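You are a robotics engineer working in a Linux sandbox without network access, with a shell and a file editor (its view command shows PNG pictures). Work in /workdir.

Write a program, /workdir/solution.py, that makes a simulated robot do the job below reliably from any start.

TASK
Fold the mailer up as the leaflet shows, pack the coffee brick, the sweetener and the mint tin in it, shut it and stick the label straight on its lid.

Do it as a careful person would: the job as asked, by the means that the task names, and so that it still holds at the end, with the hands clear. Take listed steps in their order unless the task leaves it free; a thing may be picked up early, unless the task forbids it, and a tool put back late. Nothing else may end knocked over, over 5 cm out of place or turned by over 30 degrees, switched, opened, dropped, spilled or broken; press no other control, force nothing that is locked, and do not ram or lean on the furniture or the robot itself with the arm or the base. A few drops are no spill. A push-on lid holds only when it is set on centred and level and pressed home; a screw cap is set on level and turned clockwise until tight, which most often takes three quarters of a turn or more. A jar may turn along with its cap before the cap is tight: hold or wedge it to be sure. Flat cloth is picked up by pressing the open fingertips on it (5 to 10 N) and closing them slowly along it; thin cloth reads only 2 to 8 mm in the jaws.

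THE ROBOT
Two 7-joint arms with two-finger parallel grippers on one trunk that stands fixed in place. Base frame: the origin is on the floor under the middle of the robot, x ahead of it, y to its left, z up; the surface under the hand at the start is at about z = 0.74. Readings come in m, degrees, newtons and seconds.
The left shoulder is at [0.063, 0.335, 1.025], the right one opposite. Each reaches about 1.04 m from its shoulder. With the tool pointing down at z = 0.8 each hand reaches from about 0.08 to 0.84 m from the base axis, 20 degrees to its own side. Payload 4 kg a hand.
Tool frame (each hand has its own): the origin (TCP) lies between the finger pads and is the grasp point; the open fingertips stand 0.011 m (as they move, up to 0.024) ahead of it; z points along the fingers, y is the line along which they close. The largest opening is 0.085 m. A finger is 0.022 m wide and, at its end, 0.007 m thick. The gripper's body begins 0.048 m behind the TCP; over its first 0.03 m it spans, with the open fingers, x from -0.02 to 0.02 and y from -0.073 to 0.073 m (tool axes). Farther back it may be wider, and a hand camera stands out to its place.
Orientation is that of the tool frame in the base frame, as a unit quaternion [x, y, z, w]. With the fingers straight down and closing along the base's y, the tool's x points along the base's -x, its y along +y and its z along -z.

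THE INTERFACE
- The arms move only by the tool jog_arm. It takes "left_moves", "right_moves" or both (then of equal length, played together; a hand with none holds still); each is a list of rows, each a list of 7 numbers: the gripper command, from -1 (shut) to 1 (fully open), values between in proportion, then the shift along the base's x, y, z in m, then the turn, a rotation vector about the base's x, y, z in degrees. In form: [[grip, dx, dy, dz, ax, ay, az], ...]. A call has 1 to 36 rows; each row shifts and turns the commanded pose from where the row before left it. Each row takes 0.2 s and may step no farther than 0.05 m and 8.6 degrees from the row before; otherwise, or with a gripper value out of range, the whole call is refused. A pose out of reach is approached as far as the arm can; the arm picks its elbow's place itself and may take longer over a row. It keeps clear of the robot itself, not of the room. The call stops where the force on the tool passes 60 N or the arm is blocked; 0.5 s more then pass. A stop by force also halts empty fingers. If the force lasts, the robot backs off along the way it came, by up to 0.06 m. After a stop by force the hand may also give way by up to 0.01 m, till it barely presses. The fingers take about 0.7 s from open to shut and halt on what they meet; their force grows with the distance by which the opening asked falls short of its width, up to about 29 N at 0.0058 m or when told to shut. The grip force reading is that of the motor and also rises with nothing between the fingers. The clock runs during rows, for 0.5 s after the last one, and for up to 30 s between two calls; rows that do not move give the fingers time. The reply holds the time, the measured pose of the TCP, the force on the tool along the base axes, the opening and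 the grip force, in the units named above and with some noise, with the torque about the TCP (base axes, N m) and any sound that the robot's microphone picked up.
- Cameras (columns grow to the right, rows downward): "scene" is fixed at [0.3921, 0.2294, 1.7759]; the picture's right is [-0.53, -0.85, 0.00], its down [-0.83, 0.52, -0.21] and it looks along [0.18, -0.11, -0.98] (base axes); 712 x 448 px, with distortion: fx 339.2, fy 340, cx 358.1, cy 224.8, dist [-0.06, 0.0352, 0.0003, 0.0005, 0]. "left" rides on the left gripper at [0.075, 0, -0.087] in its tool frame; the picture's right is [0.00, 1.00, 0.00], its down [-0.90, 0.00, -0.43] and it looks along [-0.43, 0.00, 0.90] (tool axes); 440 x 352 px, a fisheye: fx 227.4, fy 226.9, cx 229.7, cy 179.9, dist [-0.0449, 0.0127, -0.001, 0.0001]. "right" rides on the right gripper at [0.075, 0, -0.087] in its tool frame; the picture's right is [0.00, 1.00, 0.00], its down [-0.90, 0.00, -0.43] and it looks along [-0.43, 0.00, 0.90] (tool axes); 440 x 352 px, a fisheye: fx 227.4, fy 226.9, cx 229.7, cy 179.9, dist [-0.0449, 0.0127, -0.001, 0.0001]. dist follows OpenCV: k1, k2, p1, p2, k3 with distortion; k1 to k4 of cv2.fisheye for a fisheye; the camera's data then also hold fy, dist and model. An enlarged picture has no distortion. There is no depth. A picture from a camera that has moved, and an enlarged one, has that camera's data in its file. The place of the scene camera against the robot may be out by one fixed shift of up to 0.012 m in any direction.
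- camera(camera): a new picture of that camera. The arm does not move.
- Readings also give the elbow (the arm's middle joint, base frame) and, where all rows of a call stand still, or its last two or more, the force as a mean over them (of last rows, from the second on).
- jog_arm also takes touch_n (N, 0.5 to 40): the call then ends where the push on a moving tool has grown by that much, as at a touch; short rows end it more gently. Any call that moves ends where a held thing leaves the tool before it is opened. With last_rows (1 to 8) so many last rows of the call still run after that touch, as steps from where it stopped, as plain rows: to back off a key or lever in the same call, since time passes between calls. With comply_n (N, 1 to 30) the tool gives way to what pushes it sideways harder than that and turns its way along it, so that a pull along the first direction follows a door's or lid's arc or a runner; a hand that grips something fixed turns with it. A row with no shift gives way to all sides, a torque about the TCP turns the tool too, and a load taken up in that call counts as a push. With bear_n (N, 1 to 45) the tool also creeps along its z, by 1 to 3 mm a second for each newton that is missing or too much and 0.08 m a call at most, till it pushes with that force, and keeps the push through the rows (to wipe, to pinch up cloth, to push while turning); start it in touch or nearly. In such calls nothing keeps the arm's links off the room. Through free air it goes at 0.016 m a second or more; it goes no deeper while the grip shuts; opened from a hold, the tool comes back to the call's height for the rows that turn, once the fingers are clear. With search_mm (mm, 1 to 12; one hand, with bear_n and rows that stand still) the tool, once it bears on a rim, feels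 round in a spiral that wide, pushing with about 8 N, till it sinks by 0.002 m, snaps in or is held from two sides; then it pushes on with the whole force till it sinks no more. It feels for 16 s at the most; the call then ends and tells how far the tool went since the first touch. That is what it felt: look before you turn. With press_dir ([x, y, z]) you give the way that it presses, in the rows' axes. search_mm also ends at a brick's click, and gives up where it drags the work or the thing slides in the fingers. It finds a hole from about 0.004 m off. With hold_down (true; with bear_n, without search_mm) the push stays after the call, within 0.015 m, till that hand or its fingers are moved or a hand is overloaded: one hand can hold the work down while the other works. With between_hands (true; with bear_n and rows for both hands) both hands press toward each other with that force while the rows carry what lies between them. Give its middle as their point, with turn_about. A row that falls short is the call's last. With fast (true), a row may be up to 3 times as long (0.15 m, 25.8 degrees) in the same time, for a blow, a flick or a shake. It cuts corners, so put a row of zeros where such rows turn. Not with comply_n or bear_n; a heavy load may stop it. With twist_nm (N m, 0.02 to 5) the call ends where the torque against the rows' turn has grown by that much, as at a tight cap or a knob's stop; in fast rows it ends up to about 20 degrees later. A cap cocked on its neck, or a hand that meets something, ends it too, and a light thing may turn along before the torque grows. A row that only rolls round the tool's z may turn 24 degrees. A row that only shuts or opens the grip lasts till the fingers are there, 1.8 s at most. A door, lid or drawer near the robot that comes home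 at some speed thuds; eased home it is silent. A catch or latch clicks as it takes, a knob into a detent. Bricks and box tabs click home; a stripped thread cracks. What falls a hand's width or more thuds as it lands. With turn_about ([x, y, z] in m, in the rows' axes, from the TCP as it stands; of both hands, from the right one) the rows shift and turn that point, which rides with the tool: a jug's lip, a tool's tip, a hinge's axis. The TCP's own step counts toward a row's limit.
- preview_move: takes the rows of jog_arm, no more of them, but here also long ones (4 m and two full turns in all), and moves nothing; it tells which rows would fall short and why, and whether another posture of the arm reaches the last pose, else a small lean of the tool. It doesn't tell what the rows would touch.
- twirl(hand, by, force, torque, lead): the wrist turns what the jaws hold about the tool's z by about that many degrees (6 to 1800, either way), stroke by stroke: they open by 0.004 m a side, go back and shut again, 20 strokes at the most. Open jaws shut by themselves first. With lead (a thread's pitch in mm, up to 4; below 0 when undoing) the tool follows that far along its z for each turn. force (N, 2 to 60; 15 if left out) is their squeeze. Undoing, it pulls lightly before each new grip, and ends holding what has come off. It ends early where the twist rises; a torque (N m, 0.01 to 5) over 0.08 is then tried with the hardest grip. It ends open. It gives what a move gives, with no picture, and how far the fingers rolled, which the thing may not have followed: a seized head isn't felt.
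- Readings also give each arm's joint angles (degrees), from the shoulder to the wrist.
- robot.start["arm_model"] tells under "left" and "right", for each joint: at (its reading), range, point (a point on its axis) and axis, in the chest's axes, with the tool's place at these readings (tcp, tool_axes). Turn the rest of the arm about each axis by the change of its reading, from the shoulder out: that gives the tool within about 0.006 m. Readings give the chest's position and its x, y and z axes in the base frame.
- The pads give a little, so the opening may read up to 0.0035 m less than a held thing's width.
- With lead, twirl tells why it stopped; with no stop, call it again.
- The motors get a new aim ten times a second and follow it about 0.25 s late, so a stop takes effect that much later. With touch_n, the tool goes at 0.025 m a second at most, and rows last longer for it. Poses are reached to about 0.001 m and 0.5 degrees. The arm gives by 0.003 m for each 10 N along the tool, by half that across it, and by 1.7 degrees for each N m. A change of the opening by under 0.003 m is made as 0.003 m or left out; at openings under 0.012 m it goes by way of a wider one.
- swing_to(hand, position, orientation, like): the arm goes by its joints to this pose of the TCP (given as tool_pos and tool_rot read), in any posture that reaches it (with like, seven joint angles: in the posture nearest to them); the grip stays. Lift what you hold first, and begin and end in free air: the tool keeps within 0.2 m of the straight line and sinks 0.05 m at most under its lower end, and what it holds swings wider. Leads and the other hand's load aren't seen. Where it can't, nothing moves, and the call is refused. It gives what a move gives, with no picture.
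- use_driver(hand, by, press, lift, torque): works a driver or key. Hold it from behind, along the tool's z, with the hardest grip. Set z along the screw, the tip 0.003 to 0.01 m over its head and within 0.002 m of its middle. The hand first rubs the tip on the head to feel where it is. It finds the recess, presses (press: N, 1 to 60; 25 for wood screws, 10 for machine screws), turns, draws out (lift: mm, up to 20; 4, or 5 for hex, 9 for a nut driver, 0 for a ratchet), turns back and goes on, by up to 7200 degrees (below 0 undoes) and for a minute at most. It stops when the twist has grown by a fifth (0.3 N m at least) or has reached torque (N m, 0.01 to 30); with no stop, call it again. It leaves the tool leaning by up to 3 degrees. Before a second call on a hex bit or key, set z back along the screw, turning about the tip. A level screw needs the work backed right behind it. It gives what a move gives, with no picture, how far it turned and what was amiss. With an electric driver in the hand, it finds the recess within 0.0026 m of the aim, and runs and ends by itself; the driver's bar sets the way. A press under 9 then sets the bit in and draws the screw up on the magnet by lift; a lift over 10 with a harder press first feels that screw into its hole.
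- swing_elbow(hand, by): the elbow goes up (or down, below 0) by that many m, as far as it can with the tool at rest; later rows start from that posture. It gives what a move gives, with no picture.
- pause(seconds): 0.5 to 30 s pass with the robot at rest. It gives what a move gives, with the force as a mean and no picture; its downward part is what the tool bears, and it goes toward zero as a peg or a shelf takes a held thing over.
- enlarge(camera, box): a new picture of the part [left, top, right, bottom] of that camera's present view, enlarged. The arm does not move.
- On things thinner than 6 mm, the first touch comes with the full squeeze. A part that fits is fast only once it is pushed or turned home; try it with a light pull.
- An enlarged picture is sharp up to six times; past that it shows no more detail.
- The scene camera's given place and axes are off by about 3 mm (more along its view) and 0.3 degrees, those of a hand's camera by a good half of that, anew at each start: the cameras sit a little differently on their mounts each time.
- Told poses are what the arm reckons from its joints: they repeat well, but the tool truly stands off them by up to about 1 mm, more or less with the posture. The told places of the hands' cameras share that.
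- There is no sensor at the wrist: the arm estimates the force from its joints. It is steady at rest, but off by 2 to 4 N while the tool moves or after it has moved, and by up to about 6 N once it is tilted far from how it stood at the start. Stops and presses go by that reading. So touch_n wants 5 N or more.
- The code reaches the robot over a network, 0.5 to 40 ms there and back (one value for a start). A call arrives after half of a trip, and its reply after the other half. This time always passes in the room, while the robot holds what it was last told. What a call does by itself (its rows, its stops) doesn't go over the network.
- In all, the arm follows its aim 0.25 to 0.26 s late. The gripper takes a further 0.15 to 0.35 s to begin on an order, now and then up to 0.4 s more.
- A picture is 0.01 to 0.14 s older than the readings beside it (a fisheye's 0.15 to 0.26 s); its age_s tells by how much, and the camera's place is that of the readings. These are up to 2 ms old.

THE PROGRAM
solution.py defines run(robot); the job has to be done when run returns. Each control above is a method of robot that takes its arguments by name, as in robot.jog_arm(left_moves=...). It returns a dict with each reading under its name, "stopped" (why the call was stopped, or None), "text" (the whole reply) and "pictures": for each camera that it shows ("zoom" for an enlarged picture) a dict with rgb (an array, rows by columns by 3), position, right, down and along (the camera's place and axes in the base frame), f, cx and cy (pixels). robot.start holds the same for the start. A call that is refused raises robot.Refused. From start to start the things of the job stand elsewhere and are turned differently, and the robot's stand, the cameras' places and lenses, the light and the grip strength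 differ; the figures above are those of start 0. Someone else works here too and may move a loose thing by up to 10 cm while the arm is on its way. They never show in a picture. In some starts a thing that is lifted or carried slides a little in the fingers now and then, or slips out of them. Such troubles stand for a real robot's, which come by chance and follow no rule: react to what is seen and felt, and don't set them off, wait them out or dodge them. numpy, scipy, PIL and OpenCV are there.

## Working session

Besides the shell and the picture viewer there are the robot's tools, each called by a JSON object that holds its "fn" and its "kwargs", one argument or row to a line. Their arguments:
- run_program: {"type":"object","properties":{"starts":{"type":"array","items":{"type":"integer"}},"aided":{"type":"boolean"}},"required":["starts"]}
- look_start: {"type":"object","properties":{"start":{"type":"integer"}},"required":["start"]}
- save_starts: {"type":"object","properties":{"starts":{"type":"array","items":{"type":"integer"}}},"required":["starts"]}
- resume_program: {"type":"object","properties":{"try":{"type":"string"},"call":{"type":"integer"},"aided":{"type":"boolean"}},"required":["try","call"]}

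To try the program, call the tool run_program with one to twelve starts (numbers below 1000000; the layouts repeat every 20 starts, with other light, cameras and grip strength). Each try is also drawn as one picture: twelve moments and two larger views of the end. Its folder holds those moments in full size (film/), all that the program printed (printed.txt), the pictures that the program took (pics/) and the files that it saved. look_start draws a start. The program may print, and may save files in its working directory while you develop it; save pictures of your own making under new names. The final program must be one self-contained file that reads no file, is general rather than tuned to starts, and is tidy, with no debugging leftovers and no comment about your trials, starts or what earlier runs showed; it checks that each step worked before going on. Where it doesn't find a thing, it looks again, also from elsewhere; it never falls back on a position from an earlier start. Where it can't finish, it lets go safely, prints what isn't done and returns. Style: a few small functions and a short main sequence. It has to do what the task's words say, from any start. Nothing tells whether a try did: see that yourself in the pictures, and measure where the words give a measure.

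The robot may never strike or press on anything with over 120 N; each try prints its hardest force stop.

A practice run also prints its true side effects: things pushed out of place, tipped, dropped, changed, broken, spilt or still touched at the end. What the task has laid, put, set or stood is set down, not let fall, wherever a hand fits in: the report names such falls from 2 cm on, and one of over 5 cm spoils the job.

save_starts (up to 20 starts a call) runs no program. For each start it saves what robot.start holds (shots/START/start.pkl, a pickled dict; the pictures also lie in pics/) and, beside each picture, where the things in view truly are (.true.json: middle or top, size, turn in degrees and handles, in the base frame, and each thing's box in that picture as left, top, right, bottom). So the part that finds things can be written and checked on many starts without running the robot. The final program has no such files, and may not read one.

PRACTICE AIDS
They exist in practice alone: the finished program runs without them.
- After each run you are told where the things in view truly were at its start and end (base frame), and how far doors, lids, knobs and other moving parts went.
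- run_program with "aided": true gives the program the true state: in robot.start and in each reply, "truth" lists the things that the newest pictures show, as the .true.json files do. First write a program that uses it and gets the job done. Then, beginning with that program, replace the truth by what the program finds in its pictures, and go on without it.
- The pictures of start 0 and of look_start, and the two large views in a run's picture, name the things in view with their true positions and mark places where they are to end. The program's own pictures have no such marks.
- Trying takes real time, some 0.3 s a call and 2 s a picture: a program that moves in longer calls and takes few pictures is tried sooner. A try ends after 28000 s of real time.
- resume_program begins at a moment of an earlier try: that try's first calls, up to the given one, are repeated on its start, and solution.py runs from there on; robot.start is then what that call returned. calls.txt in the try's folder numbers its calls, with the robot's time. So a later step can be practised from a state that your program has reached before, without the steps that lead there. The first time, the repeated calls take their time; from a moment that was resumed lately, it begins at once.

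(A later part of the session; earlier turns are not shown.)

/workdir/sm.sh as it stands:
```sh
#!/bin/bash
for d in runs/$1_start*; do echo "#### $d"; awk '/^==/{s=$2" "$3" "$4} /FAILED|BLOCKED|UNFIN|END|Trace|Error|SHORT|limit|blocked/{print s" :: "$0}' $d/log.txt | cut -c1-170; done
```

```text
truly, at the start (base frame, m): mailer middle [0.504, -0.139, 0.741], turned 14.0 degrees; coffee brick middle [0.359, 0.243, 0.751], turned 22.0 degrees; mailer inside top [0.503, -0.135, 0.743], turned 14.0 degrees; sweetener middle [0.535, 0.237, 0.75], turned 179.0 degrees; mint tin middle [0.664, 0.228, 0.75], turned -2.0 degrees; label middle [0.649, -0.33, 0.815], turned -128.0 degrees; mailer front wall middle [0.529, -0.236, 0.741], turned to 0.0 degrees (shut 90.0, open 0.0); mailer tuck flap middle [0.432, 0.149, 0.741], turned to -0.0 degrees (shut 90.0, open 0.0); mailer right lid wing middle [0.57, 0.086, 0.741], turned to 0.0 degrees (shut 90.0, open 0.0); mailer lid middle [0.456, 0.056, 0.741], turned to 0.0 degrees (shut 90.0, open 0.0); mailer left front ear middle [0.402, -0.267, 0.741], turned to -0.0 degrees (shut 90.0, open 0.0); mailer left outer wall middle [0.37, -0.172, 0.741], turned to 0.0 degrees (shut 90.0, open 0.0); mailer right front ear middle [0.655, -0.204, 0.741], turned to -0.0 degrees (shut 90.0, open 0.0); mailer back wall middle [0.48, -0.04, 0.741], turned to -0.0 degrees (shut 90.0, open 0.0); mailer right outer wall middle [0.638, -0.105, 0.741], turned to 0.0 degrees (shut 90.0, open 0.0); mailer left wall top middle [0.334, -0.181, 0.741], turned to 0.0 degrees (shut 90.0, open 0.0)
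truly, at the end (base frame, m): label middle [0.51, 0.033, 0.81], turned -91.0 degrees; purple coffee capsule middle [0.395, -0.52, 0.762], turned -90.0 degrees; green coffee capsule middle [0.48, -0.52, 0.762], turned -23.0 degrees; green coffee capsule middle [0.395, -0.605, 0.762], turned 71.0 degrees; mailer left wall top middle [0.51, 0.131, 0.81], turned to 91.8 degrees (shut 90.0, open 0.0); purple coffee capsule middle [0.48, -0.605, 0.762], turned 4.0 degrees; mailer left outer wall middle [0.51, 0.134, 0.776], turned to 89.6 degrees (shut 90.0, open 0.0); mailer left lid wing middle [0.511, 0.123, 0.782], turned to 89.3 degrees (shut 90.0, open 0.0); mailer left inner wall middle [0.51, 0.127, 0.776], turned to 87.6 degrees (shut 90.0, open 0.0); label feeder middle [0.677, -0.352, 0.777], turned -128.0 degrees; pod tier middle [0.61, -0.55, 0.755], turned -90.0 degrees; mailer right wall top middle [0.507, -0.069, 0.811], turned to 80.6 degrees (shut 90.0, open 0.0); mill crank middle [0.605, 0.623, 0.758], turned -90.0 degrees; mailer right outer wall middle [0.506, -0.073, 0.776], turned to 89.7 degrees (shut 90.0, open 0.0); spacer sleeve middle [0.405, -0.69, 0.756], turned -90.0 degrees; mailer right inner wall middle [0.507, -0.066, 0.778], turned to 98.7 degrees (shut 90.0, open 0.0)
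truly, parts that move: mailer front wall turns from 90 (shut) to 0 (open) degrees: 0 at the start, 0 to 103.4 on the way, 89.4 at the end; mailer tuck flap turns from 90 (shut) to 0 (open) degrees: -0 at the start, -9.9 to 101.9 on the way, 88.1 at the end; mailer right lid wing turns from 90 (shut) to 0 (open) degrees: 0 at the start, -1.4 to 102.2 on the way, 89.2 at the end; mailer lid turns from 90 (shut) to 0 (open) degrees: 0 at the start, -1.5 to 91.5 on the way, 91.5 at the end; mailer left front ear turns from 90 (shut) to 0 (open) degrees: -0 at the start, -27.8 to 167 on the way, 89.6 at the end; mailer left outer wall turns from 90 (shut) to 0 (open) degrees: 0 at the start, -8 to 90.4 on the way, 89.6 at the end; mailer right front ear turns from 90 (shut) to 0 (open) degrees: -0 at the start, -27.8 to 158.5 on the way, 89.6 at the end; mailer back wall turns from 90 (shut) to 0 (open) degrees: -0 at the start, -0.1 to 149.6 on the way, 90.6 at the end

start 110: the program ran to its end; ended at 649 s after 310 calls; force stops 0; side effects: none; picture: runs/098_start110/film.png
truly, at the start (base frame, m): mailer middle [0.392, -0.036, 0.741], turned -110.0 degrees; coffee brick middle [0.385, 0.29, 0.751], turned 59.0 degrees; mailer inside top [0.396, -0.037, 0.743], turned -110.0 degrees; sweetener middle [0.285, 0.239, 0.75], turned -110.0 degrees; mint tin middle [0.595, 0.134, 0.75], turned -101.0 degrees; label middle [0.574, -0.349, 0.815], turned -76.0 degrees; mailer right lid wing middle [0.54, -0.217, 0.741], turned to 0.0 degrees (shut 90.0, open 0.0); mailer right back ear middle [0.44, -0.192, 0.741], turned to 0.0 degrees (shut 90.0, open 0.0); mailer lid middle [0.58, -0.106, 0.741], turned to -0.0 degrees (shut 90.0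, open 0.0); mailer back wall middle [0.487, -0.071, 0.741], turned to -0.0 degrees (shut 90.0, open 0.0); label feeder middle [0.608, -0.34, 0.777], turned -76.0 degrees; mailer tuck flap middle [0.67, -0.139, 0.741], turned to -0.0 degrees (shut 90.0, open 0.0); mailer right outer wall middle [0.344, -0.165, 0.741], turned to 0.0 degrees (shut 90.0, open 0.0); mailer left inner wall middle [0.466, 0.164, 0.741], turned to 0.0 degrees (shut 90.0, open 0.0); mailer right wall top middle [0.331, -0.201, 0.741], turned to 0.0 degrees (shut 90.0, open 0.0); mailer right inner wall middle [0.318, -0.236, 0.741], turned to 0.0 degrees (shut 90.0, open 0.0)
truly, at the end (base frame, m): label middle [0.517, 0.03, 0.81], turned -91.0 degrees; green coffee capsule middle [0.43, -0.52, 0.762], turned -23.0 degrees; purple coffee capsule middle [0.345, -0.52, 0.762], turned -90.0 degrees; label feeder middle [0.609, -0.34, 0.777], turned -76.0 degrees; purple coffee capsule middle [0.43, -0.605, 0.762], turned 4.0 degrees; mailer left wall top middle [0.513, 0.13, 0.81], turned to 92.1 degrees (shut 90.0, open 0.0); green coffee capsule middle [0.345, -0.605, 0.762], turned 71.0 degrees; pod tier middle [0.56, -0.55, 0.755], turned -90.0 degrees; mailer left outer wall middle [0.513, 0.134, 0.776], turned to 89.6 degrees (shut 90.0, open 0.0); mailer left lid wing middle [0.514, 0.122, 0.782], turned to 89.4 degrees (shut 90.0, open 0.0); mailer left inner wall middle [0.513, 0.127, 0.776], turned to 87.3 degrees (shut 90.0, open 0.0); mill crank middle [0.555, 0.623, 0.758], turned -90.0 degrees; mailer right wall top middle [0.512, -0.07, 0.81], turned to 90.9 degrees (shut 90.0, open 0.0); mailer right outer wall middle [0.512, -0.073, 0.776], turned to 89.6 degrees (shut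 90.0, open 0.0); spacer sleeve middle [0.355, -0.69, 0.756], turned -90.0 degrees; mailer right lid wing middle [0.513, -0.062, 0.782], turned to 89.5 degrees (shut 90.0, open 0.0)
truly, parts that move: mailer right lid wing turns from 90 (shut) to 0 (open) degrees: 0 at the start, -1.4 to 102.9 on the way, 89.5 at the end; mailer right back ear turns from 90 (shut) to 0 (open) degrees: 0 at the start, -27.2 to 106.4 on the way, 89.6 at the end; mailer lid turns from 90 (shut) to 0 (open) degrees: -0 at the start, -1.4 to 91.4 on the way, 91.4 at the end; mailer back wall turns from 90 (shut) to 0 (open) degrees: -0 at the start, -0.1 to 148.9 on the way, 90.6 at the end; mailer tuck flap turns from 90 (shut) to 0 (open) degrees: -0 at the start, -8.6 to 104.9 on the way, 88.2 at the end; mailer right outer wall turns from 90 (shut) to 0 (open) degrees: 0 at the start, 0 to 90.4 on the way, 89.6 at the end; mailer left inner wall turns from 90 (shut) to 0 (open) degrees: 0 at the start, 0 to 122.7 on the way, 87.3 at the end; mailer right wall top turns from 90 (shut) to 0 (open) degrees: 0 at the start, 0 to 94.1 on the way, 90.9 at the end

start 111: the program ran to its end; ended at 730 s after 348 calls; force stops 0; side effects: none; picture: runs/098_start111/film.png
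truly, at the start (base frame, m): mailer middle [0.423, -0.017, 0.741], turned -101.0 degrees; coffee brick middle [0.761, 0.093, 0.751], turned 120.0 degrees; mailer inside top [0.427, -0.018, 0.743], turned -101.0 degrees; sweetener middle [0.578, 0.277, 0.75], turned 146.0 degrees; mint tin middle [0.627, 0.154, 0.75], turned -29.0 degrees; label middle [0.38, -0.428, 0.815], turned -95.0 degrees; mailer left inner wall middle [0.465, 0.192, 0.741], turned to 0.0 degrees (shut 90.0, open 0.0); mailer left wall top middle [0.458, 0.156, 0.741], turned to 0.0 degrees (shut 90.0, open 0.0); mailer left outer wall middle [0.45, 0.119, 0.741], turned to 0.0 degrees (shut 90.0, open 0.0); mailer left front ear middle [0.351, 0.13, 0.741], turned to -0.0 degrees (shut 90.0, open 0.0); mailer right outer wall middle [0.397, -0.152, 0.741], turned to 0.0 degrees (shut 90.0, open 0.0); mailer right back ear middle [0.496, -0.164, 0.741], turned to 0.0 degrees (shut 90.0, open 0.0); mailer right wall top middle [0.389, -0.189, 0.741], turned to 0.0 degrees (shut 90.0, open 0.0); mailer right inner wall middle [0.382, -0.226, 0.741], turned to 0.0 degrees (shut 90.0, open 0.0); mailer left back ear middle [0.547, 0.091, 0.741], turned to 0.0 degrees (shut 90.0, open 0.0); mailer right front ear middle [0.3, -0.125, 0.741], turned to -0.0 degrees (shut 90.0, open 0.0)
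truly, at the end (base frame, m): label middle [0.514, 0.027, 0.81], turned -92.0 degrees; label feeder middle [0.415, -0.431, 0.777], turned -95.0 degrees; purple coffee capsule middle [0.395, -0.57, 0.762], turned -90.0 degrees; green coffee capsule middle [0.48, -0.57, 0.762], turned -23.0 degrees; mailer left wall top middle [0.51, 0.13, 0.811], turned to 85.2 degrees (shut 90.0, open 0.0); mailer left outer wall middle [0.51, 0.133, 0.776], turned to 89.6 degrees (shut 90.0, open 0.0); mailer left lid wing middle [0.511, 0.122, 0.782], turned to 89.4 degrees (shut 90.0, open 0.0); mailer left inner wall middle [0.51, 0.126, 0.777], turned to 94.2 degrees (shut 90.0, open 0.0); green coffee capsule middle [0.395, -0.655, 0.762], turned 71.0 degrees; mill crank middle [0.605, 0.573, 0.758], turned -90.0 degrees; purple coffee capsule middle [0.48, -0.655, 0.762], turned 4.0 degrees; mailer right wall top middle [0.508, -0.07, 0.811], turned to 86.9 degrees (shut 90.0, open 0.0); mailer right outer wall middle [0.508, -0.074, 0.776], turned to 89.6 degrees (shut 90.0, open 0.0); pod tier middle [0.61, -0.6, 0.755], turned -90.0 degrees; mailer right inner wall middle [0.508, -0.067, 0.777], turned to 92.5 degrees (shut 90.0, open 0.0); mailer right lid wing middle [0.509, -0.063, 0.782], turned to 89.2 degrees (shut 90.0, open 0.0)
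truly, parts that move: mailer left inner wall turns from 90 (shut) to 0 (open) degrees: 0 at the start, 0 to 96.3 on the way, 94.2 at the end; mailer left wall top turns from 90 (shut) to 0 (open) degrees: 0 at the start, -0.7 to 98.8 on the way, 85.2 at the end; mailer left outer wall turns from 90 (shut) to 0 (open) degrees: 0 at the start, -6.1 to 90.4 on the way, 89.6 at the end; mailer left front ear turns from 90 (shut) to 0 (open) degrees: -0 at the start, -32.4 to 169.9 on the way, 89.6 at the end; mailer right outer wall turns from 90 (shut) to 0 (open) degrees: 0 at the start, 0 to 90.4 on the way, 89.6 at the end; mailer right back ear turns from 90 (shut) to 0 (open) degrees: 0 at the start, -25.1 to 103.7 on the way, 89.6 at the end; mailer right wall top turns from 90 (shut) to 0 (open) degrees: 0 at the start, 0 to 90.7 on the way, 86.9 at the end; mailer right inner wall turns from 90 (shut) to 0 (open) degrees: 0 at the start, 0 to 122.9 on the way, 92.5 at the end
```

```bash
cd /workdir; ./sm.sh 098; wc -l src/*.py
```

```text
#### runs/098_start100
30 press_label #297 :: END t=625
#### runs/098_start101
21 pack mint ::    STOP #233 stopped in row 2 (left hand): the force on the tool passed its limit at 70 N (the readings are from after the 
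21 pack mint ::   BLOCKED stopped in row 2 (left hand): the force on the tool passed its limit at 70 N (the readings are from after the stop); the commanded pose is now t
30 press_label #336 :: END t=721
#### runs/098_start102
30 press_label #295 :: END t=614
#### runs/098_start103
30 press_label #298 :: END t=649
#### runs/098_start104
1 slide_blank #5 ::   FAILED
1 slide_blank #5 ::    TEXT #21 left hand SHORT: row 8 (row 8: joint 4 at its end; short by 0.008 m and 0.0 degrees)
1 slide_blank #5 ::    TEXT #22 left hand SHORT: row 1 (row 1: joint 4 at its end; short by 0.019 m and 1.0 degrees)
1 slide_blank #30 ::   FAILED
1 slide_blank #30 ::    TEXT #46 left hand SHORT: row 7 (row 7: joint 4 at its end; short by 0.014 m and 0.0 degrees)
1 slide_blank #30 ::    TEXT #47 left hand SHORT: row 1 (row 1: joint 4 at its end; short by 0.028 m and 1.0 degrees)
1 slide_blank #30 ::    TEXT #48 left hand SHORT: row 1 (row 1: joint 4 at its end; short by 0.021 m and 0.0 degrees)
1 slide_blank #30 ::    TEXT #49 left hand SHORT: row 1 (row 1: joint 4 at its end; short by 0.019 m and 0.0 degrees)
1 slide_blank #30 ::    TEXT #50 left hand SHORT: row 1 (row 1: joint 4 at its end; short by 0.038 m and 1.0 degrees)
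2 crease_front_wall #72 ::   FAILED
2 crease_front_wall #111 ::   FAILED
2 crease_front_wall #140 :: UNFINISHED debug tries
#### runs/098_start105
26 shut_lid #269 ::   BLOCKED the hold on the mailer is lost l 104,-18,45 e-0,1,-0 F-0,-1,-2 o60.1 j4,41,2,110,-55,42,-47 | r 0,-35,115 e0,-0,-0 F-0,-0,-1 o84.4 j46,48,18
30 press_label #316 :: END t=692
#### runs/098_start106
19 pack coffee ::   BLOCKED it found no way there; nothing moved l 363,-107,271 e0,-0,1 F-1,-1,-2 o80.0 j-37,8,-33,102,-175,-72,93 | r 396,-90,270 e-0,-2,0 F1,-0,1 o0.0 j
19 pack coffee ::   FAILED
20 pack sweetener ::   FAILED
30 press_label #356 :: END t=731
#### runs/098_start107
30 press_label #295 :: END t=658
#### runs/098_start108
21 pack mint ::   FAILED
30 press_label #321 :: END t=679
#### runs/098_start109
1 slide_blank #5 ::   FAILED
1 slide_blank #5 ::    TEXT #18 left hand SHORT: row 7 (row 7: joint 4 at its end; short by 0.009 m and 0.0 degrees)
1 slide_blank #5 ::    TEXT #19 left hand SHORT: row 1 (row 1: joint 4 at its end; short by 0.025 m and 1.0 degrees)
1 slide_blank #5 ::    TEXT #20 left hand SHORT: row 1 (row 1: joint 4 at its end; short by 0.039 m and 1.0 degrees)
13 place_for_side left ::   BLOCKED it found no way there; nothing moved l 446,-72,269 e-1,-0,-1 F-1,0,-1 o0.0 j0,6,10,102,-1,72,-80 | r 314,-71,270 e0,-1,-0 F-1,1,0 o60.
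26 shut_lid #307 ::   FAILED
30 press_label #358 :: END t=733
#### runs/098_start110
30 press_label #304 :: END t=648
#### runs/098_start111
18 roll_inner_wall left ::   FAILED
20 pack sweetener ::   FAILED
30 press_label #342 :: END t=730
   82 src/a_base.py
  231 src/b_vision.py
  319 src/c_arms.py
  876 src/d_steps.py
  116 src/z_debug.py
 1624 total
```

```bash
cd /workdir; cat src/d_steps.py
```

```text
# ---------------------------------------------------------------- placing the mailer

BLANK_AREA = [(-250, 250, -68, 68), (-195, 195, -135, 135), (-152, 152, 135, 260), (-90, 90, 260, 330)]
RIGHT_AREA = [(-250, 250, -68, 68), (-162, 162, -135, 135)]
LEFT_AREA = [(-250, 105, -68, 68), (-162, 105, -135, 135)]
FLAP_ROOM = [(-60, 130, 260, 400)]  # what the hands need round the card
RIGHT_ROOM = [(0, 290, -145, 145), (0, 215, -160, 160)]
LEFT_ROOM = [(-300, 195, -55, 55), (-215, 0, -160, 160)]
ACROSS = np.arange(-130, 141, 5)  # the ys at which both hands can work on the mailer
MIDDLE = np.array([0.0, 58.0, 0.0])  # of the smallest circle round the flat blank
NOTCH = np.array([173.3, 74.3, 0.0])  # a fingertip in the corner between an ear and a side wall


def survey(job):
    """Park the hands and find the table's edges, the blank, the label and the goods."""
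    for hand in job.hands:
        hand.park().grip(0, wait=0)
    job.stand()
    scene = job.picture("scene")
    job.near, job.far = table_depth(scene)
    job.box = search_card(scene, BLANK, Frame(job.near + 200, 0, 0), 228, 180)
    job.look()
    job.far = max(job.far, job.box.to_base(BLANK[:, :3])[:, 0].max())
    locate_label(job, scene, job.pictures[2])
    find_goods(job, scene, job.pictures[1])
    return True


def locate_label(job, *pictures):
    """Search for the label in these pictures, and then in new ones from other places."""
    centres = grid(np.arange(job.near, job.far, 8), np.arange(-560, -100, 8))
    places = [(300, -480, 270), (560, -330, 240), (400, -150, 270)]
    while (label := search_label(pictures, centres)) is None:
        if not places:
            raise Unfinished("the label does not show")
        job.right.reach(places.pop(0), tool(DOWN, -Y), speed=FAST)
        job.stand()
        pictures = job.picture("scene"), job.picture("right")
    job.label = label


def find_goods(job, *pictures):
    """Note where the unpacked goods lie, on the left of the feeder, and tell which of them show."""
    centres = grid(np.arange(job.near, job.far + 30, 10), np.arange(job.label.y + 130, 560, 10))
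    found = {name: find_good(pictures, name, centres) for name in GOODS if name not in job.packed}
    found = {name: good for name, good in found.items() if good}
    job.goods.update(found)
    return found


def crowding(job, frame, area):
    """How deep the goods, and above all the feeder, would lie in rectangles round a frame."""
    def depths(points, radius):
        x, y, _ = frame.from_base(np.reshape(points, (-1, 3))).T
        gaps = np.min([np.max([x0 - x, x - x1, y0 - y, y - y1], 0) for x0, x1, y0, y1 in area], 0)
        return np.maximum(0, radius - gaps)

    goods = [good.origin for good in job.goods.values()]
    return 20 * depths(job.label.to_base(FEEDER[::2, :3]), 18).max() + depths(goods, 45).sum()


def between(start, end, part):
    """A frame on the way from one to another; the shift is over before a long turn is."""
    yaw = start.yaw + part * (end.yaw - start.yaw)
    shift = min(1.0, part * (1 + abs(end.yaw - start.yaw) / 40))
    middle = (1 - shift) * start.to_base(MIDDLE) + shift * end.to_base(MIDDLE)
    x, y, _ = middle - turn(Z * yaw) @ MIDDLE
    return Frame(x, y, yaw)


def free_place(job, xs, ys, area, room=()):
    """The square place that disturbs the least, on the way there and once there."""
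    yaw = job.box.yaw + (SQUARE - job.box.yaw + 270) % 360 - 270
    stops = 5 + int(abs(yaw - job.box.yaw) / 8)

    def cost(place):
        way = [between(job.box, place, part) for part in np.linspace(0, 1, stops)[1:-1]]
        swept = np.max([crowding(job, frame, area) for frame in way])
        distance = np.linalg.norm(place.origin - job.box.origin)
        return crowding(job, place, [*area, *room]) + swept / 2 + distance / 15

    return min((Frame(x, y, yaw) for x in xs for y in ys), key=cost)


def lies_at(job, place, distance, angle):
    return np.linalg.norm(job.box.origin - place.origin) < distance and abs(job.box.yaw - place.yaw) < angle


def flap_line(job):
    """How far out the flat blank lies while its flap is within reach, and the ys that it may have."""
    x = max(job.near + 20, np.clip(job.far - 405, 350, 400))
    return x, np.arange(-120, 31 + 1.8 * max(0, 400 - x), 5)


def calibrate(job):
    """Correct the scene camera's place by how the hand cameras see the flat blank."""
    seen, support = fit_edges(job.pictures[:1], "card", BLANK, job.box, free_scale=True)
    true, hand_support = fit_edges(job.pictures[1:], "card", BLANK, job.box)
    if min(support, hand_support) > 0.25 and not job.calibrated:
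        job.correction, job.box, job.calibrated = (seen, true), true, True


def cage_grip(job, place):
    """The hands' notches that allow the most of the turn to a place, and that part of the turn."""
    wanted, options = place.yaw - job.box.yaw, []
    for signs in itertools.product((1, -1), (1, -1), (1,)):
        notches = {job.left: np.array(signs), job.right: np.array(signs) * (-1, -1, 1)}
        angle = wrap(job.box.yaw + bearing(NOTCH * signs))
        turned = np.clip(wanted, min(0, 15 - angle), max(0, 165 - angle))
        stretch = max(np.linalg.norm((job.box.to_base(NOTCH * sign) - hand.shoulder)[:2])
                      for hand, sign in notches.items())
        cost = abs(wanted - turned) + abs(angle + turned / 2 - 90) / 10 + 3 * max(0, stretch - 700)
        if 10 < angle < 170:
            options.append((cost, notches, turned / wanted if wanted else 1.0))
    return min(options, key=lambda option: option[0])[1:]


def cage_camera(job, hand, sign, end):
    """The side for a caging hand's camera: outside, unless the last joint cannot follow the turn so."""
    first, last = (pose_of(frame.to_base(NOTCH * sign), frame.axes @ tool(DOWN, X * sign))
                   for frame in (job.box, end))
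    rolled = end.yaw - job.box.yaw - wrap(bearing(hand.wrist(last)) - bearing(hand.wrist(first)))
    midway = wrap(hand.roll(first) + rolled / 2)
    return X * sign * (1 if abs(midway) < max(90, 140 - abs(rolled) / 2) else -1)


def slide_blank(job):
    """Cage the flat blank between two fingertips and slide it square before the robot."""
    x = job.near + (125 if job.near > 260 else 175)
    place = free_place(job, [x], ACROSS, BLANK_AREA)
    if job.calibrated and lies_at(job, place, 15, 4):
        return True
    notches, part = cage_grip(job, place)
    end = between(job.box, place, part)
    cameras = {hand: cage_camera(job, hand, sign, end) for hand, sign in notches.items()}

    def cage(frame, play, height, speed):
        for hand, sign in notches.items():
            tip = frame.to_base((NOTCH + (play, play, height)) * sign)
            hand.reach(tip, tool(hand.leaning(tip), frame.axes @ cameras[hand]), 0, speed)

    cage(job.box, 9, 110, FAST)
    if not job.look():
        return False
    calibrate(job)
    cage(job.box, 9, 10, 150)
    job.go()
    cage(job.box, 9, -0.7, 30)
    cage(job.box, -2.5, -0.7, 30)
    job.go()
    count = int(np.linalg.norm(place.origin - job.box.origin) / 10 + abs(place.yaw - job.box.yaw) / 3)
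    for frame in [between(job.box, place, step) for step in np.linspace(0, part, count + 2)[1:]]:
        cage(frame, -2.5, -0.7, FAST)
    job.go()
    job.box = frame
    for play, height in ((-2.5, 0.5), (9, 1), (9, 110)):
        cage(job.box, play, height, 120)
    job.look()
    return lies_at(job, place, 15, 4)


def pinches_card(hand):
    return 1.2 < hand.opening < 6.5


def carry(job, hand, place):
    """Take the mailer by its front wall and draw it over the table to a place."""
    other = job.other(hand).park()
    hand.release()
    if lies_at(job, place, 12, 2.5):
        job.go()
        return True
    hand.rise(130).give_way(other).to((45, -68, 140), UPRIGHT, 60, FAST)
    if not job.look():
        return False
    hand.to((45, -67, 35)).grip(0)
    job.go()
    held = pinches_card(hand)
    if held:
        job.box = place
        hand.to((45, -66.5, 35), UPRIGHT, speed=90, wait=1)
    hand.grip(60, wait=1).rise(130)
    job.go()
    return held


def place_for_flap(job):
    x, ys = flap_line(job)
    return carry(job, job.left, free_place(job, [x], ys, BLANK_AREA, FLAP_ROOM))


def place_for_side(job, hand):
    xs = max(470, job.near + 120) + np.array([0, 30])
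    space = (RIGHT_AREA, RIGHT_ROOM) if hand is job.right else (LEFT_AREA, LEFT_ROOM)
    find_goods(job, job.picture("scene"))
    return carry(job, job.other(hand), free_place(job, xs, ACROSS, *space))


def place_for_lid(job):
    yaw = job.box.yaw + wrap(SQUARE - job.box.yaw)
    return carry(job, job.right, Frame(max(510, job.near + 130), 30, yaw))


def place_for_label(job):
    """Push the shut mailer out by its front wall if it has come too near for the right arm."""
    hand = job.left
    if job.box.x > 500:
        return True
    hand.to((0, -105, 140), (DOWN, AHEAD), 70, FAST)
    if not job.look():
        return False
    hand.to((0, -105, 25)).to((0, 515 - job.box.x - 78.7, 25), speed=60, wait=1)
    job.box = Frame(515, job.box.y, job.box.yaw)
    hand.to((0, -105, 25)).rise(140)
    job.look()
    return job.box.x > 500


# ---------------------------------------------------------------- folding

ON_FLOOR = (25, -5, 9), (-0.6, 0, -1)
ON_WALL = (103, -15, 63), (-0.62, 0, -1), 60, (8, 0)


def hold(job, hand, spot, along, gap=0, pull=(0, 0)):
    """Look at the mailer and hold it down at a spot, unless this hand does so already."""
    if hand.holds == spot:
        job.stand()
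        return
    hand.release().to(np.add(spot, (30, 0, 110 - spot[2] / 2)), (along, OUT), gap, FAST)
    if not job.look():
        raise Blocked("the mailer has been moved")
    hand.path([np.add(spot, (0, 0, 45)), np.add(spot, (0, 0, 5))])
    job.go()
    free, aim = hand.force, np.add(spot, (1, -2, -16))
    hand.holds = spot
    hand.to(aim, speed=45, wait=1)
    job.go()
    hand.to(aim + (hand.force - free - (*pull, 32)) / (1.5, 1.5, 1.8), speed=45)
    job.go()


def pry(job, hand, edge, way, span, rise, newtons, lead=0):
    """Push on a free edge that lies `span` out from its crease, and raise it by friction."""
    start = np.array([*edge, 0.0]) + 17.3 * way
    hand.path([start + lead * way + 50 * Z, start + lead * way + 6 * Z, start + 4 * Z])
    hand.path([start - Z, start - 11.5 * way - Z], speed=30, wait=1)
    job.go()
    hand.wait(6)
    for z in np.linspace(0, rise, 5)[1:]:
        hand.to(start - (11.5 + span - np.sqrt(span ** 2 - z ** 2)) * way + z * Z, speed=20)
    job.bear(hand, newtons, -way)


def stand_up(job, hand, edge, way, span):
    """Pry a flat panel twice, as the first time only softens its crease, and push it upright."""
    pry(job, hand, edge, way, span, span / 2, 14)
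    hand.to(hand.where + 25 * way, wait=1)
    job.go()
    hand.sync()
    pry(job, hand, edge, way, span, span * 0.67, 12)
    hand.path([hand.where - 15 * way + 3 * Z, (*edge, span * 0.73) - (span - 12) * way], speed=60)
    job.go()
    hand.sync()


def behind(x, hinge, way, angle, radius):
    """Where a fingertip's side touches the back of a panel that is raised about a crease along x."""
    out = 11.3 + radius * cos(angle) + 1.2 * sin(angle)
    return x, hinge + way * out, 1.2 + radius * sin(angle) - 1.2 * cos(angle)


def crease_front_wall(job):
    """Raise the front wall and bend it far over, so that it springs back upright."""
    hand = job.left
    hand.to((25, -152, 110), (DOWN, AHEAD), 0, FAST)
    hold(job, job.right, (0, 45, 9), (-0.7, -0.1, -1), pull=(0, 3))
    stand_up(job, hand, (25, -135), -Y, 68.5)
    arc = [behind(x, -66.5, -1, angle, 52) for x, angle in ((50, 90), (70, 105), (70, 120), (70, 140))]
    hand.path(arc, 100).to(behind(70, -66.5, -1, 160, 52), speed=60, wait=25)
    hand.path(arc[::-1] + [(50, -110, 50), (50, -130, 140)])
    job.edges = np.vstack([PANELS, FLAT_LID, FLAT_FLAP])
    job.look()
    return job.sees_past((-80, -110, 0), (-40, -110, 0), (40, -110, 0), (80, -110, 0))


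def crease_flap(job):
    """Stand the tuck flap up, to serve as a handle for the lid."""
    hand = job.right
    hand.to((45, 335, 130), ((-0.36, 0, -1), AHEAD), 0, FAST)
    hold(job, job.left, (20, 180, 9), (-0.7, 0, -1), pull=(0, -3))
    stand_up(job, hand, (45, 328.5), Y, 63.5)
    arc = [behind(65, 265, 1, angle, 49) for angle in (90, 105, 120, 135)]
    hand.path(arc, 100, wait=4).path(arc[-2::-1] + [(65, 305, 50), (65, 305, 130)])
    job.edges = np.vstack([PANELS, FLAT_LID])
    job.look()
    return job.sees_past((-50, 322, 0), (-20, 322, 0), (20, 322, 0), (50, 322, 0))


def raise_lid(job):
    """Pinch the flap and swing the lid and the back wall up by it."""
    hand = job.right

    def swing_up(*angles):
        for lid, flap in angles:
            way = np.array([0, cos(flap), sin(flap)])
            point = (30, 66.5 + 198.5 * cos(lid), 1.2 + 198.5 * sin(lid)) + 35 * way
            hand.to(point, (-way, OUT), speed=110)

    hand.to((30, 275, 120), ((0, 0.18, -1), OUT), 85)
    hold(job, job.left, (200, 20, 9), (-0.6, 0, -1))
    hand.to((30, 275, 25)).grip(0).to((30, 263, 35), wait=2)
    job.go()
    if not pinches_card(hand):
        hand.grip(85).rise(120)
        return False
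    swing_up((10, 100), (20, 100), (35, 100), (50, 100), (70, 100), (90, 103), (110, 112), (122, 115))
    hand.wait(15)
    swing_up((105, 105), (90, 92))
    hand.grip(85, wait=1).to((30, 95, 295)).to((20, 250, 290), ((-0.2, 0, -1), AHEAD), 0, FAST)
    job.edges = PANELS
    job.look()
    return job.sees_past((-80, 255, 0), (-50, 255, 0), (50, 255, 0), (80, 255, 0))


def crease_back_wall(job):
    """Push the back wall far over the floor, so that it springs back upright with the lid."""
    hand = job.right
    hand.to((20, 250, 290), ((-0.2, 0, -1), AHEAD), 0, FAST)
    hold(job, job.left, (200, 20, 9), (-0.6, 0, -1))
    way_in = [(75, 130), (90, 130), (105, 130), (120, 130), (122, 90), (124, 52)]
    hand.to((20, 250, 130), speed=FAST).to((20, 160, 125))
    hand.path([behind(20, 66.5, 1, *place) for place in way_in], 120)
    hand.path([behind(20, 66.5, 1, angle, 52) for angle in (140, 152, 160, 165)], 30, wait=25)
    hand.path([behind(20, 66.5, 1, angle, 52) for angle in (140, 120, 100)], 120)
    hand.path([(20, 140, 60), (200, 170, 200)])
    job.look()
    return job.sees_past((0, 130, 0), (40, 130, 0), (80, 130, 0))


def fold_ears(job, hand):
    """Bend the two ears of one side far inward, so that they rest along the floor's edge."""
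    def facing(end, angle):
        """The back ear is started low, by the fingertip, or its wall would tip it onto the card."""
        back = -np.interp(angle, (90, 135), (0.75, 0.55)), np.interp(angle, (20, 70), (0, 0.35)), -1
        return back if end > 0 else (-0.45, -0.2, -1), OUT

    def sweep(end, angles, speed):
        for angle in angles:
            off = 11 + 4 * sin(angle)
            x, y = 100 + 50 * cos(angle) + off * sin(angle), 69 - 50 * sin(angle) + off * cos(angle)
            hand.to((x, end * y, 14), facing(end, angle), speed=speed)
< truncated lines 353-504 >
...ne:
        return None
    axes, facing = grip
    spot = job.goods[name].origin
    hand.reach(spot + 60 * Z, axes).reach(spot + 7 * Z, axes, speed=120).grip(0).rise(48, 100)
    job.go()
    if 15 < hand.opening < GOODS[name][1] + 8:
        return facing
    hand.reach(spot + 8 * Z, axes, speed=60).grip(85)
    return None


def put_back(job, name):
    """Set a good that is still in the hand down where it was taken from."""
    hand, spot = job.left, job.goods[name].origin
    if hand.gap == 0 and hand.opening > 15:
        axes, _ = choose_grip(job, name)
        hand.rise(110).reach(spot + 110 * Z, axes).reach(spot + 8 * Z, axes, speed=80).grip(85)
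        job.go()


def bring(job, name, facing):
    """Carry the held good low over the table and just over the wall; False if it is lost."""
    hand, ((x, y), _, _) = job.left, PACKING[name]
    hand.to((265, 0, 48), facing)
    job.go()
    if hand.opening > 15:
        hand.path([(200, -10, 52), (160, -14, 98), (x, y - 16, 98)], FAST, wait=1)
        hand.path([(x, y, 72), (x, y, 52)], FAST)
        job.go()
    return hand.opening > 15


def set_down(job, name, facing, off_centre=0):
    """Set the held good down in its place, on whatever lies there if need be."""
    hand, ((x, y), slid, _) = job.left, PACKING[name]
    free, y = hand.force[2], y + off_centre / 2
    hand.to((x, y, 45), facing, speed=80).to((x, y, 25), speed=80)
    job.go()
    if hand.force[2] < free + 8:
        hand.to((x, y, 15), speed=80).to((slid, y, 15), speed=50, wait=1).to((slid, y, 10), wait=1)
        job.go()
    hand.grip(hand.opening + 6, wait=1).rise(80).to((hand.where[0], y - 35, 115))
    job.go()


def sight(job, name):
    """Look from over the left wall: the left hand's x and y of a good, endless if it does not show."""
    points = grid(np.arange(-96, 210, PLAN_STEP), np.arange(-100, 64, PLAN_STEP), 22)
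    job.left.rise(115).to((25, -48, 115), UPRIGHT, 70)
    job.look()
    plan = likeness(job.pictures[1], name, job.box.to_base(points * job.left.mirror))
    seen = points[ndimage.grey_opening(plan, size=3) > 0.5, :2]
    return np.median(seen, 0) if len(seen) > 25 else (np.inf, 0)


def draw(job, x, y, shift):
    """Come in over the left wall, lay the shut fingertips on what lies at a point, and draw it along."""
    hand = job.left
    hand.to((150, y, 115), gap=0).to((150, y, 80)).to((x, y, 80), speed=60, wait=1)
    job.go()
    hand.to((x, y, 12))
    with contextlib.suppress(Blocked):
        job.go(touch_n=6)
    hold(job, job.right, *ON_WALL)
    hand.wait(2).to(hand.where + shift, speed=30, wait=1)
    job.bear(hand, 8, DOWN)
    job.right.park()


def fell_in(job, name):
    """Whether a lost good is in the box; in it or beside it, it is drawn to where the fingers fit."""
    (place_x, place_y), _, _ = PACKING[name]
    length, width, _ = GOODS[name]
    x, y = sight(job, name)
    for _ in range(TRIES):
        if 108 < x < 160:
            draw(job, max(x, 119), max(y, -45), (185 - x) * X)
        elif x <= 108 and (x > max(42, place_x + 3) or y < -10 - (length - width) / 2):
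            draw(job, min(x, 81), max(y, -45), (max(25, place_x - 5) - x, place_y - y, 0))
        else:
            break
        x, y = sight(job, name)
    return x <= 108


def reseat(job, name):
    """Take up a good that has fallen into the box and set it in its place, if the fingers fit round it."""
    hand, (length, width, _), facing = job.left, GOODS[name], PACKING[name][2][0]
    floor = job.box.to_base(grid(np.arange(-70, 71, 10), np.arange(-40, 41, 10)))
    if (good := find_good(job.pictures[1:2], name, floor)) is None:
        return
    spin = wrap(2 * (good.yaw - job.box.yaw - 90)) / 2 if length > width else 0
    if abs(spin) > 35:
        return
    x, y, _ = job.box.from_base(good.origin) * hand.mirror
    forward = max(0, -8 - y)
    x, y = x + forward * sin(spin), y + forward
    hand.to((x, y - 30, 115), [turn(-spin * Z) @ way for way in facing], width + 12).to((x, y, 60))
    job.go()
    hand.to((x, y, 9))
    with contextlib.suppress(Blocked):
        job.go(touch_n=10)
    hand.grip(0).rise(45, 100)
    job.go()
    if hand.opening > 15:
        set_down(job, name, facing, forward)


def pack(job, name):
    """Put a good in the box, beside those that are in."""
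    job.right.park()
    job.left.release().rise(115).to((280, -40, 150), UPRIGHT, 80, FAST)
    job.look()
    if name in job.lifted and fell_in(job, name):
        reseat(job, name)
    else:
        locate_good(job, name)
        try:
            if not (facing := pick(job, name)):
                return False
            job.lifted.add(name)
            if not bring(job, name, facing):
                return False
            set_down(job, name, facing)
        except Blocked:
            put_back(job, name)
            raise
    if abs(sight(job, name)[0]) > 72:
        return False
    job.packed.add(name)
    del job.goods[name]
    return True


# ---------------------------------------------------------------- shutting

HINGE = np.array([66.5, 70.1])  # y and z of the lid's crease
LID_LENGTH, LID_TOP, LID_MIDDLE = 129.6, 71.3, 1.7


def fold_flap(job):
    """Bend the tuck flap down in front of the upright lid with one finger of the open hand."""
    hand = job.left

    def finger(*places):
        return [(0, y + 30, z - 6) for y, z in places]

    hand.rise(130).to((230, 0, 290), UPRIGHT, 60, FAST)
    hold(job, job.right, *ON_WALL)
    hand.path([(200, 120, 290)] + finger((85, 290)), FAST).path(finger((80, 246)))
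    hand.path(finger((58, 244), (42, 238), (28, 222), (20, 200), (20, 178), (24, 166)), 60, wait=3)
    hand.path(finger((18, 185), (18, 215), (18, 270)), 100).to((230, 0, 270), speed=FAST)
    job.look()
    return True


def fold_wing(job, hand):
    """Bend a lid wing right over onto the lid, so that it springs back square."""
    def push(*angles, speed):
        for angle in angles:
            heading, offset = (np.interp(angle, (0, 60, 160), ends) for ends in ((0, 10, 50), (8, 6, 4)))
            point = (92.5 + 48 * cos(angle) + offset * sin(angle),
                     66.5 - 48 * sin(angle) + offset * cos(angle), 130)
            hand.to(point, ((-cos(heading), sin(heading), -0.75), Z), speed=speed)

    hand.release().to((240, 0, 200), speed=FAST).to((240, 40, 200), ((-1, 0, -0.75), Z), 0)
    hold(job, job.other(hand), *ON_WALL)
    hand.path([(190, 100, 165), (143, 95, 130)])
    push(0, 20, 45, 70, 90, 120, 145, 165, 184, speed=80)
    hand.wait(3)
    push(160, 140, 115, 90, 75, speed=100)
    hand.to((220, -20, 190))
    job.look()
    return job.sees_past(*[(hand.side * 138, 66.5, z) for z in (125, 145, 165)])


def lid_axes(angle):
    """The lid's way from its crease, and its outward normal, in y and z; shut is at angle 0."""
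    return np.array([-cos(angle), sin(angle)]), np.array([sin(angle), cos(angle)])


def shut_lid(job):
    """Lower the lid with one finger while the other tucks the flap in behind the front wall."""
    hand = job.right

    def move(middle, across, gap, speed):
        along = np.array([across[1], -across[0]])
        hand.to((0, *(middle + 12.5 * along)), ((0, *along), OUT), gap, speed, wait=1)

    def lower(angle, radius, tilt, speed):
        way, normal = lid_axes(angle)
        across = np.array([cos(tilt), sin(tilt)])
        move(HINGE + radius * way + 1.2 * normal - 42 * across, across, 84, speed)

    def tuck(angle, flap, radius=48):
        way, normal = lid_axes(angle)
        down = 180 - angle + flap
        front = (HINGE + LID_LENGTH * way + radius * np.array([cos(down), sin(down)])
                 + 1.2 * np.array([sin(down), -cos(down)]))
        local = front - HINGE - 1.2 * normal
        back = HINGE + (local @ way - np.sqrt(82 ** 2 - (local @ normal) ** 2)) * way + 1.2 * normal
        move((front + back) / 2, unit(back - front), 82, 40)

    hand.to((230, 0, 270), speed=FAST).to((230, 0, 270), UPRIGHT, 84)
    hold(job, job.left, *ON_WALL)
    hand.to((0, 42, 270), speed=FAST).to((0, 42, 200))
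    for place in ((88, 122, 0), (78, 120, -3), (70, 118, -10), (60, 112, -18)):
        lower(*place, speed=60)
    for place in ((50, 55), (46, 70), (40, 90), (34, 104), (30, 109), (26, 109), (22, 107, 38)):
        tuck(*place)
    for angle, tilt in ((18, 0), (12, -4), (6, -7), (0, -10), (-4, -10), (-8, -10)):
        lower(angle, 56, tilt, 40)
    hand.wait(2).to((0, -35, 115))
    job.go()
    hand.rise(140).to((230, -20, 200), UPRIGHT, speed=FAST)
    job.left.release().rise(140).to((190, -20, 170), ((-1, 0, -1), OUT), speed=FAST)
    job.edges = np.vstack([job.edges, BACK_WALL])
    job.look()
    lid, over = (job.pictures[1].sample("card", job.box.to_base(grid((x,), (-45, -30, -15), z)))
                 for x, z in ((40, LID_TOP), (92, LID_TOP + 14)))
    return np.median(over) < 0.7 * np.median(lid)


# ---------------------------------------------------------------- labelling

SIDEWAYS = (-30, 60, 0, 105, -85, 75, -135)  # the right arm's joints with the fingers near level
PEEL = -15.8  # the y at which the label leaves the feeder; its front third stands free


def label_grip(frame, out, over, slope, y=PEEL, z=LABEL_TOP):
    """Tip and axes of the right hand at the label's front corner, when that is bent up by a slope."""
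    inward, normal = np.array([0, cos(slope), -sin(slope)]), np.array([0, sin(slope), cos(slope)])
    axes = tool(cos(55) * inward - sin(55) * X, -cos(55) * X - sin(55) * inward)
    return frame.to_base((28, y, z) - out * inward + over * normal), frame.axes @ axes


def find_label(job, *cameras):
    """Find the label on its feeder anew; False if it does not lie where it was last seen."""
    job.stand()
    pictures = [job.close_up(job.label.to_base(LABEL_TOP * Z), 130)] + list(map(job.picture, cameras))
    label, support = fit_edges(pictures, "light", LABEL, job.label)
    if support > SURE:
        job.label = label
        return True
    job.withdraw()
    locate_label(job, job.picture("scene"), job.picture("right"))
    return False


def take_label(job):
    """Pinch the label's free corner and peel it off the feeder."""
    hand = job.right.park()
    if not find_label(job, "right"):
        return False
    tip, axes = label_grip(job.label, 50, 3, 35)
    hand.grip(52, wait=0).swing(tip + 60 * Z, axes, SIDEWAYS)
    if not find_label(job, "right"):
        return False
    hand.reach(*label_grip(job.label, 50, 3, 35), speed=90).reach(*label_grip(job.label, 16, 3, 35), speed=80)
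    job.go()
    hand.grip(0, wait=0)
    for out, over in ((19, 6), (22, 12)):
        hand.reach(*label_grip(job.label, out, over, 35), speed=30)
    job.go()
    if not 0.15 < hand.opening < 3:
        hand.reach(*label_grip(job.label, 16, 3, 35), speed=30).grip(52)
        hand.reach(*label_grip(job.label, 50, 3, 35), speed=60).rise(180)
        return False
    hand.reach(*label_grip(job.label, 16, 0, 40, -10, 170), wait=2)
    job.go()
    return hand.opening > 0.15


def lay_label(job):
    """Let the label's far edge touch the lid, unroll the rest, and let go while it is pinned."""
    left, right = job.hands
    trail = 63.3  # the label's length behind the pinched third

    def grip(height, out=16, over=0):
        y = LID_MIDDLE + PEEL + trail - np.sqrt(trail ** 2 - min(height, 50) ** 2)
        return label_grip(job.box, out, over, 40, y, LID_TOP + height)

    left.to((150, 30, 170), ((-0.55, 0, -1), OUT), 0, FAST)
    right.swing(*grip(110), SIDEWAYS)
    job.look()
    if right.opening < 0.15:
        raise Unfinished("the label has slipped out of the fingers")
    right.reach(*grip(70))
    for height in (50, 42, 35, 25, 15, 7):
        right.reach(*grip(height), speed=60)
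    job.go()
    left.path([(35, 29, 120), (25, 29, 84)]).to((25, 29, 71), speed=40, wait=2)
    job.go()
    right.reach(*grip(7, 16, 3), gap=12, wait=3).reach(*grip(7, 50, 3), speed=40)
    right.reach(*grip(45, 45), speed=100).reach(*grip(130))
    job.go()
    left.rise(100)
    return True


def press_label(job):
    """Press the label on, row by row, and see that it lies straight."""
    hand = job.left
    job.right.park()
    hand.to((25, 29, 100), UPRIGHT)
    job.go()
    for gap, depth, xs in ((0, 6, (0, 32, -32)), (57, 10.5, (-32, 0, 32))):
        hand.to((xs[0], LID_MIDDLE, LID_TOP + 14), gap=gap, wait=3)
        for x in xs:
            hand.path([(x, LID_MIDDLE, LID_TOP + 10), (x, LID_MIDDLE, LID_TOP + 2)], 100)
            hand.to((x, LID_MIDDLE, LID_TOP - depth), speed=40, wait=2).rise(LID_TOP + 10, 60)
    hand.park()
    job.look()
    edges = outline(LABEL_EDGES, low=LID_TOP, high=LID_TOP)
    label, support = fit_edges(job.pictures, "light", edges, job.box)
    if support < SURE or abs(label.yaw - job.box.yaw) > 5:
        raise Unfinished("the label does not show straight on the lid")
    return True


# ---------------------------------------------------------------- the job

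def attempt(job, placing, step, *arguments):
    """Do a step until its check holds; before each new try, look afresh and place the mailer again."""
    trouble = None
    for _ in range(2 * TRIES if step in (slide_blank, pack) else TRIES):
        try:
            if trouble:
                job.withdraw()
                job.look()
                if placing[0] is not step:
                    attempt(job, placing, *placing)
            if step(job, *arguments):
                return
            trouble = "its check failed"
        except Blocked as blocked:
            trouble = str(blocked)
    raise Unfinished(trouble)


def plan(job):
    """The steps in the leaflet's order, each after the one that places the mailer for it."""
    stages = [[(survey,)], [(slide_blank,), (crease_front_wall,)],
              [(place_for_flap,), (crease_flap,), (raise_lid,), (crease_back_wall,)]]
    for hand in (job.right, job.left):
        stages.append([(step, hand) for step in (place_for_side, fold_ears, square_walls,
                                                 crease_inner_wall, raise_outer_wall, roll_inner_wall)])
    stages += [[(pack, name)] for name in PACKING]
    stages.append([(place_for_lid,), (fold_flap,), (fold_wing, job.left), (fold_wing, job.right)])
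    stages += [[(step,)] for step in (shut_lid, place_for_label, take_label, lay_label, press_label)]
    return [(stage[0], *step) for stage in stages for step in stage]


def give_up(job, steps, trouble):
    """Say what is left, take the hands away and open them."""
    print(f"Not done: {', '.join(step[1].__name__ for step in steps)} ({trouble})")
    with contextlib.suppress(Blocked):
        job.withdraw()
        for hand in job.hands:
            hand.grip(85)
        job.go()


def run(robot):
    job = Job(robot)
    steps = plan(job)
    try:
        while steps:
            attempt(job, *steps[0])
            steps.pop(0)
    except (Unfinished, Blocked) as trouble:
        give_up(job, steps, trouble)
```

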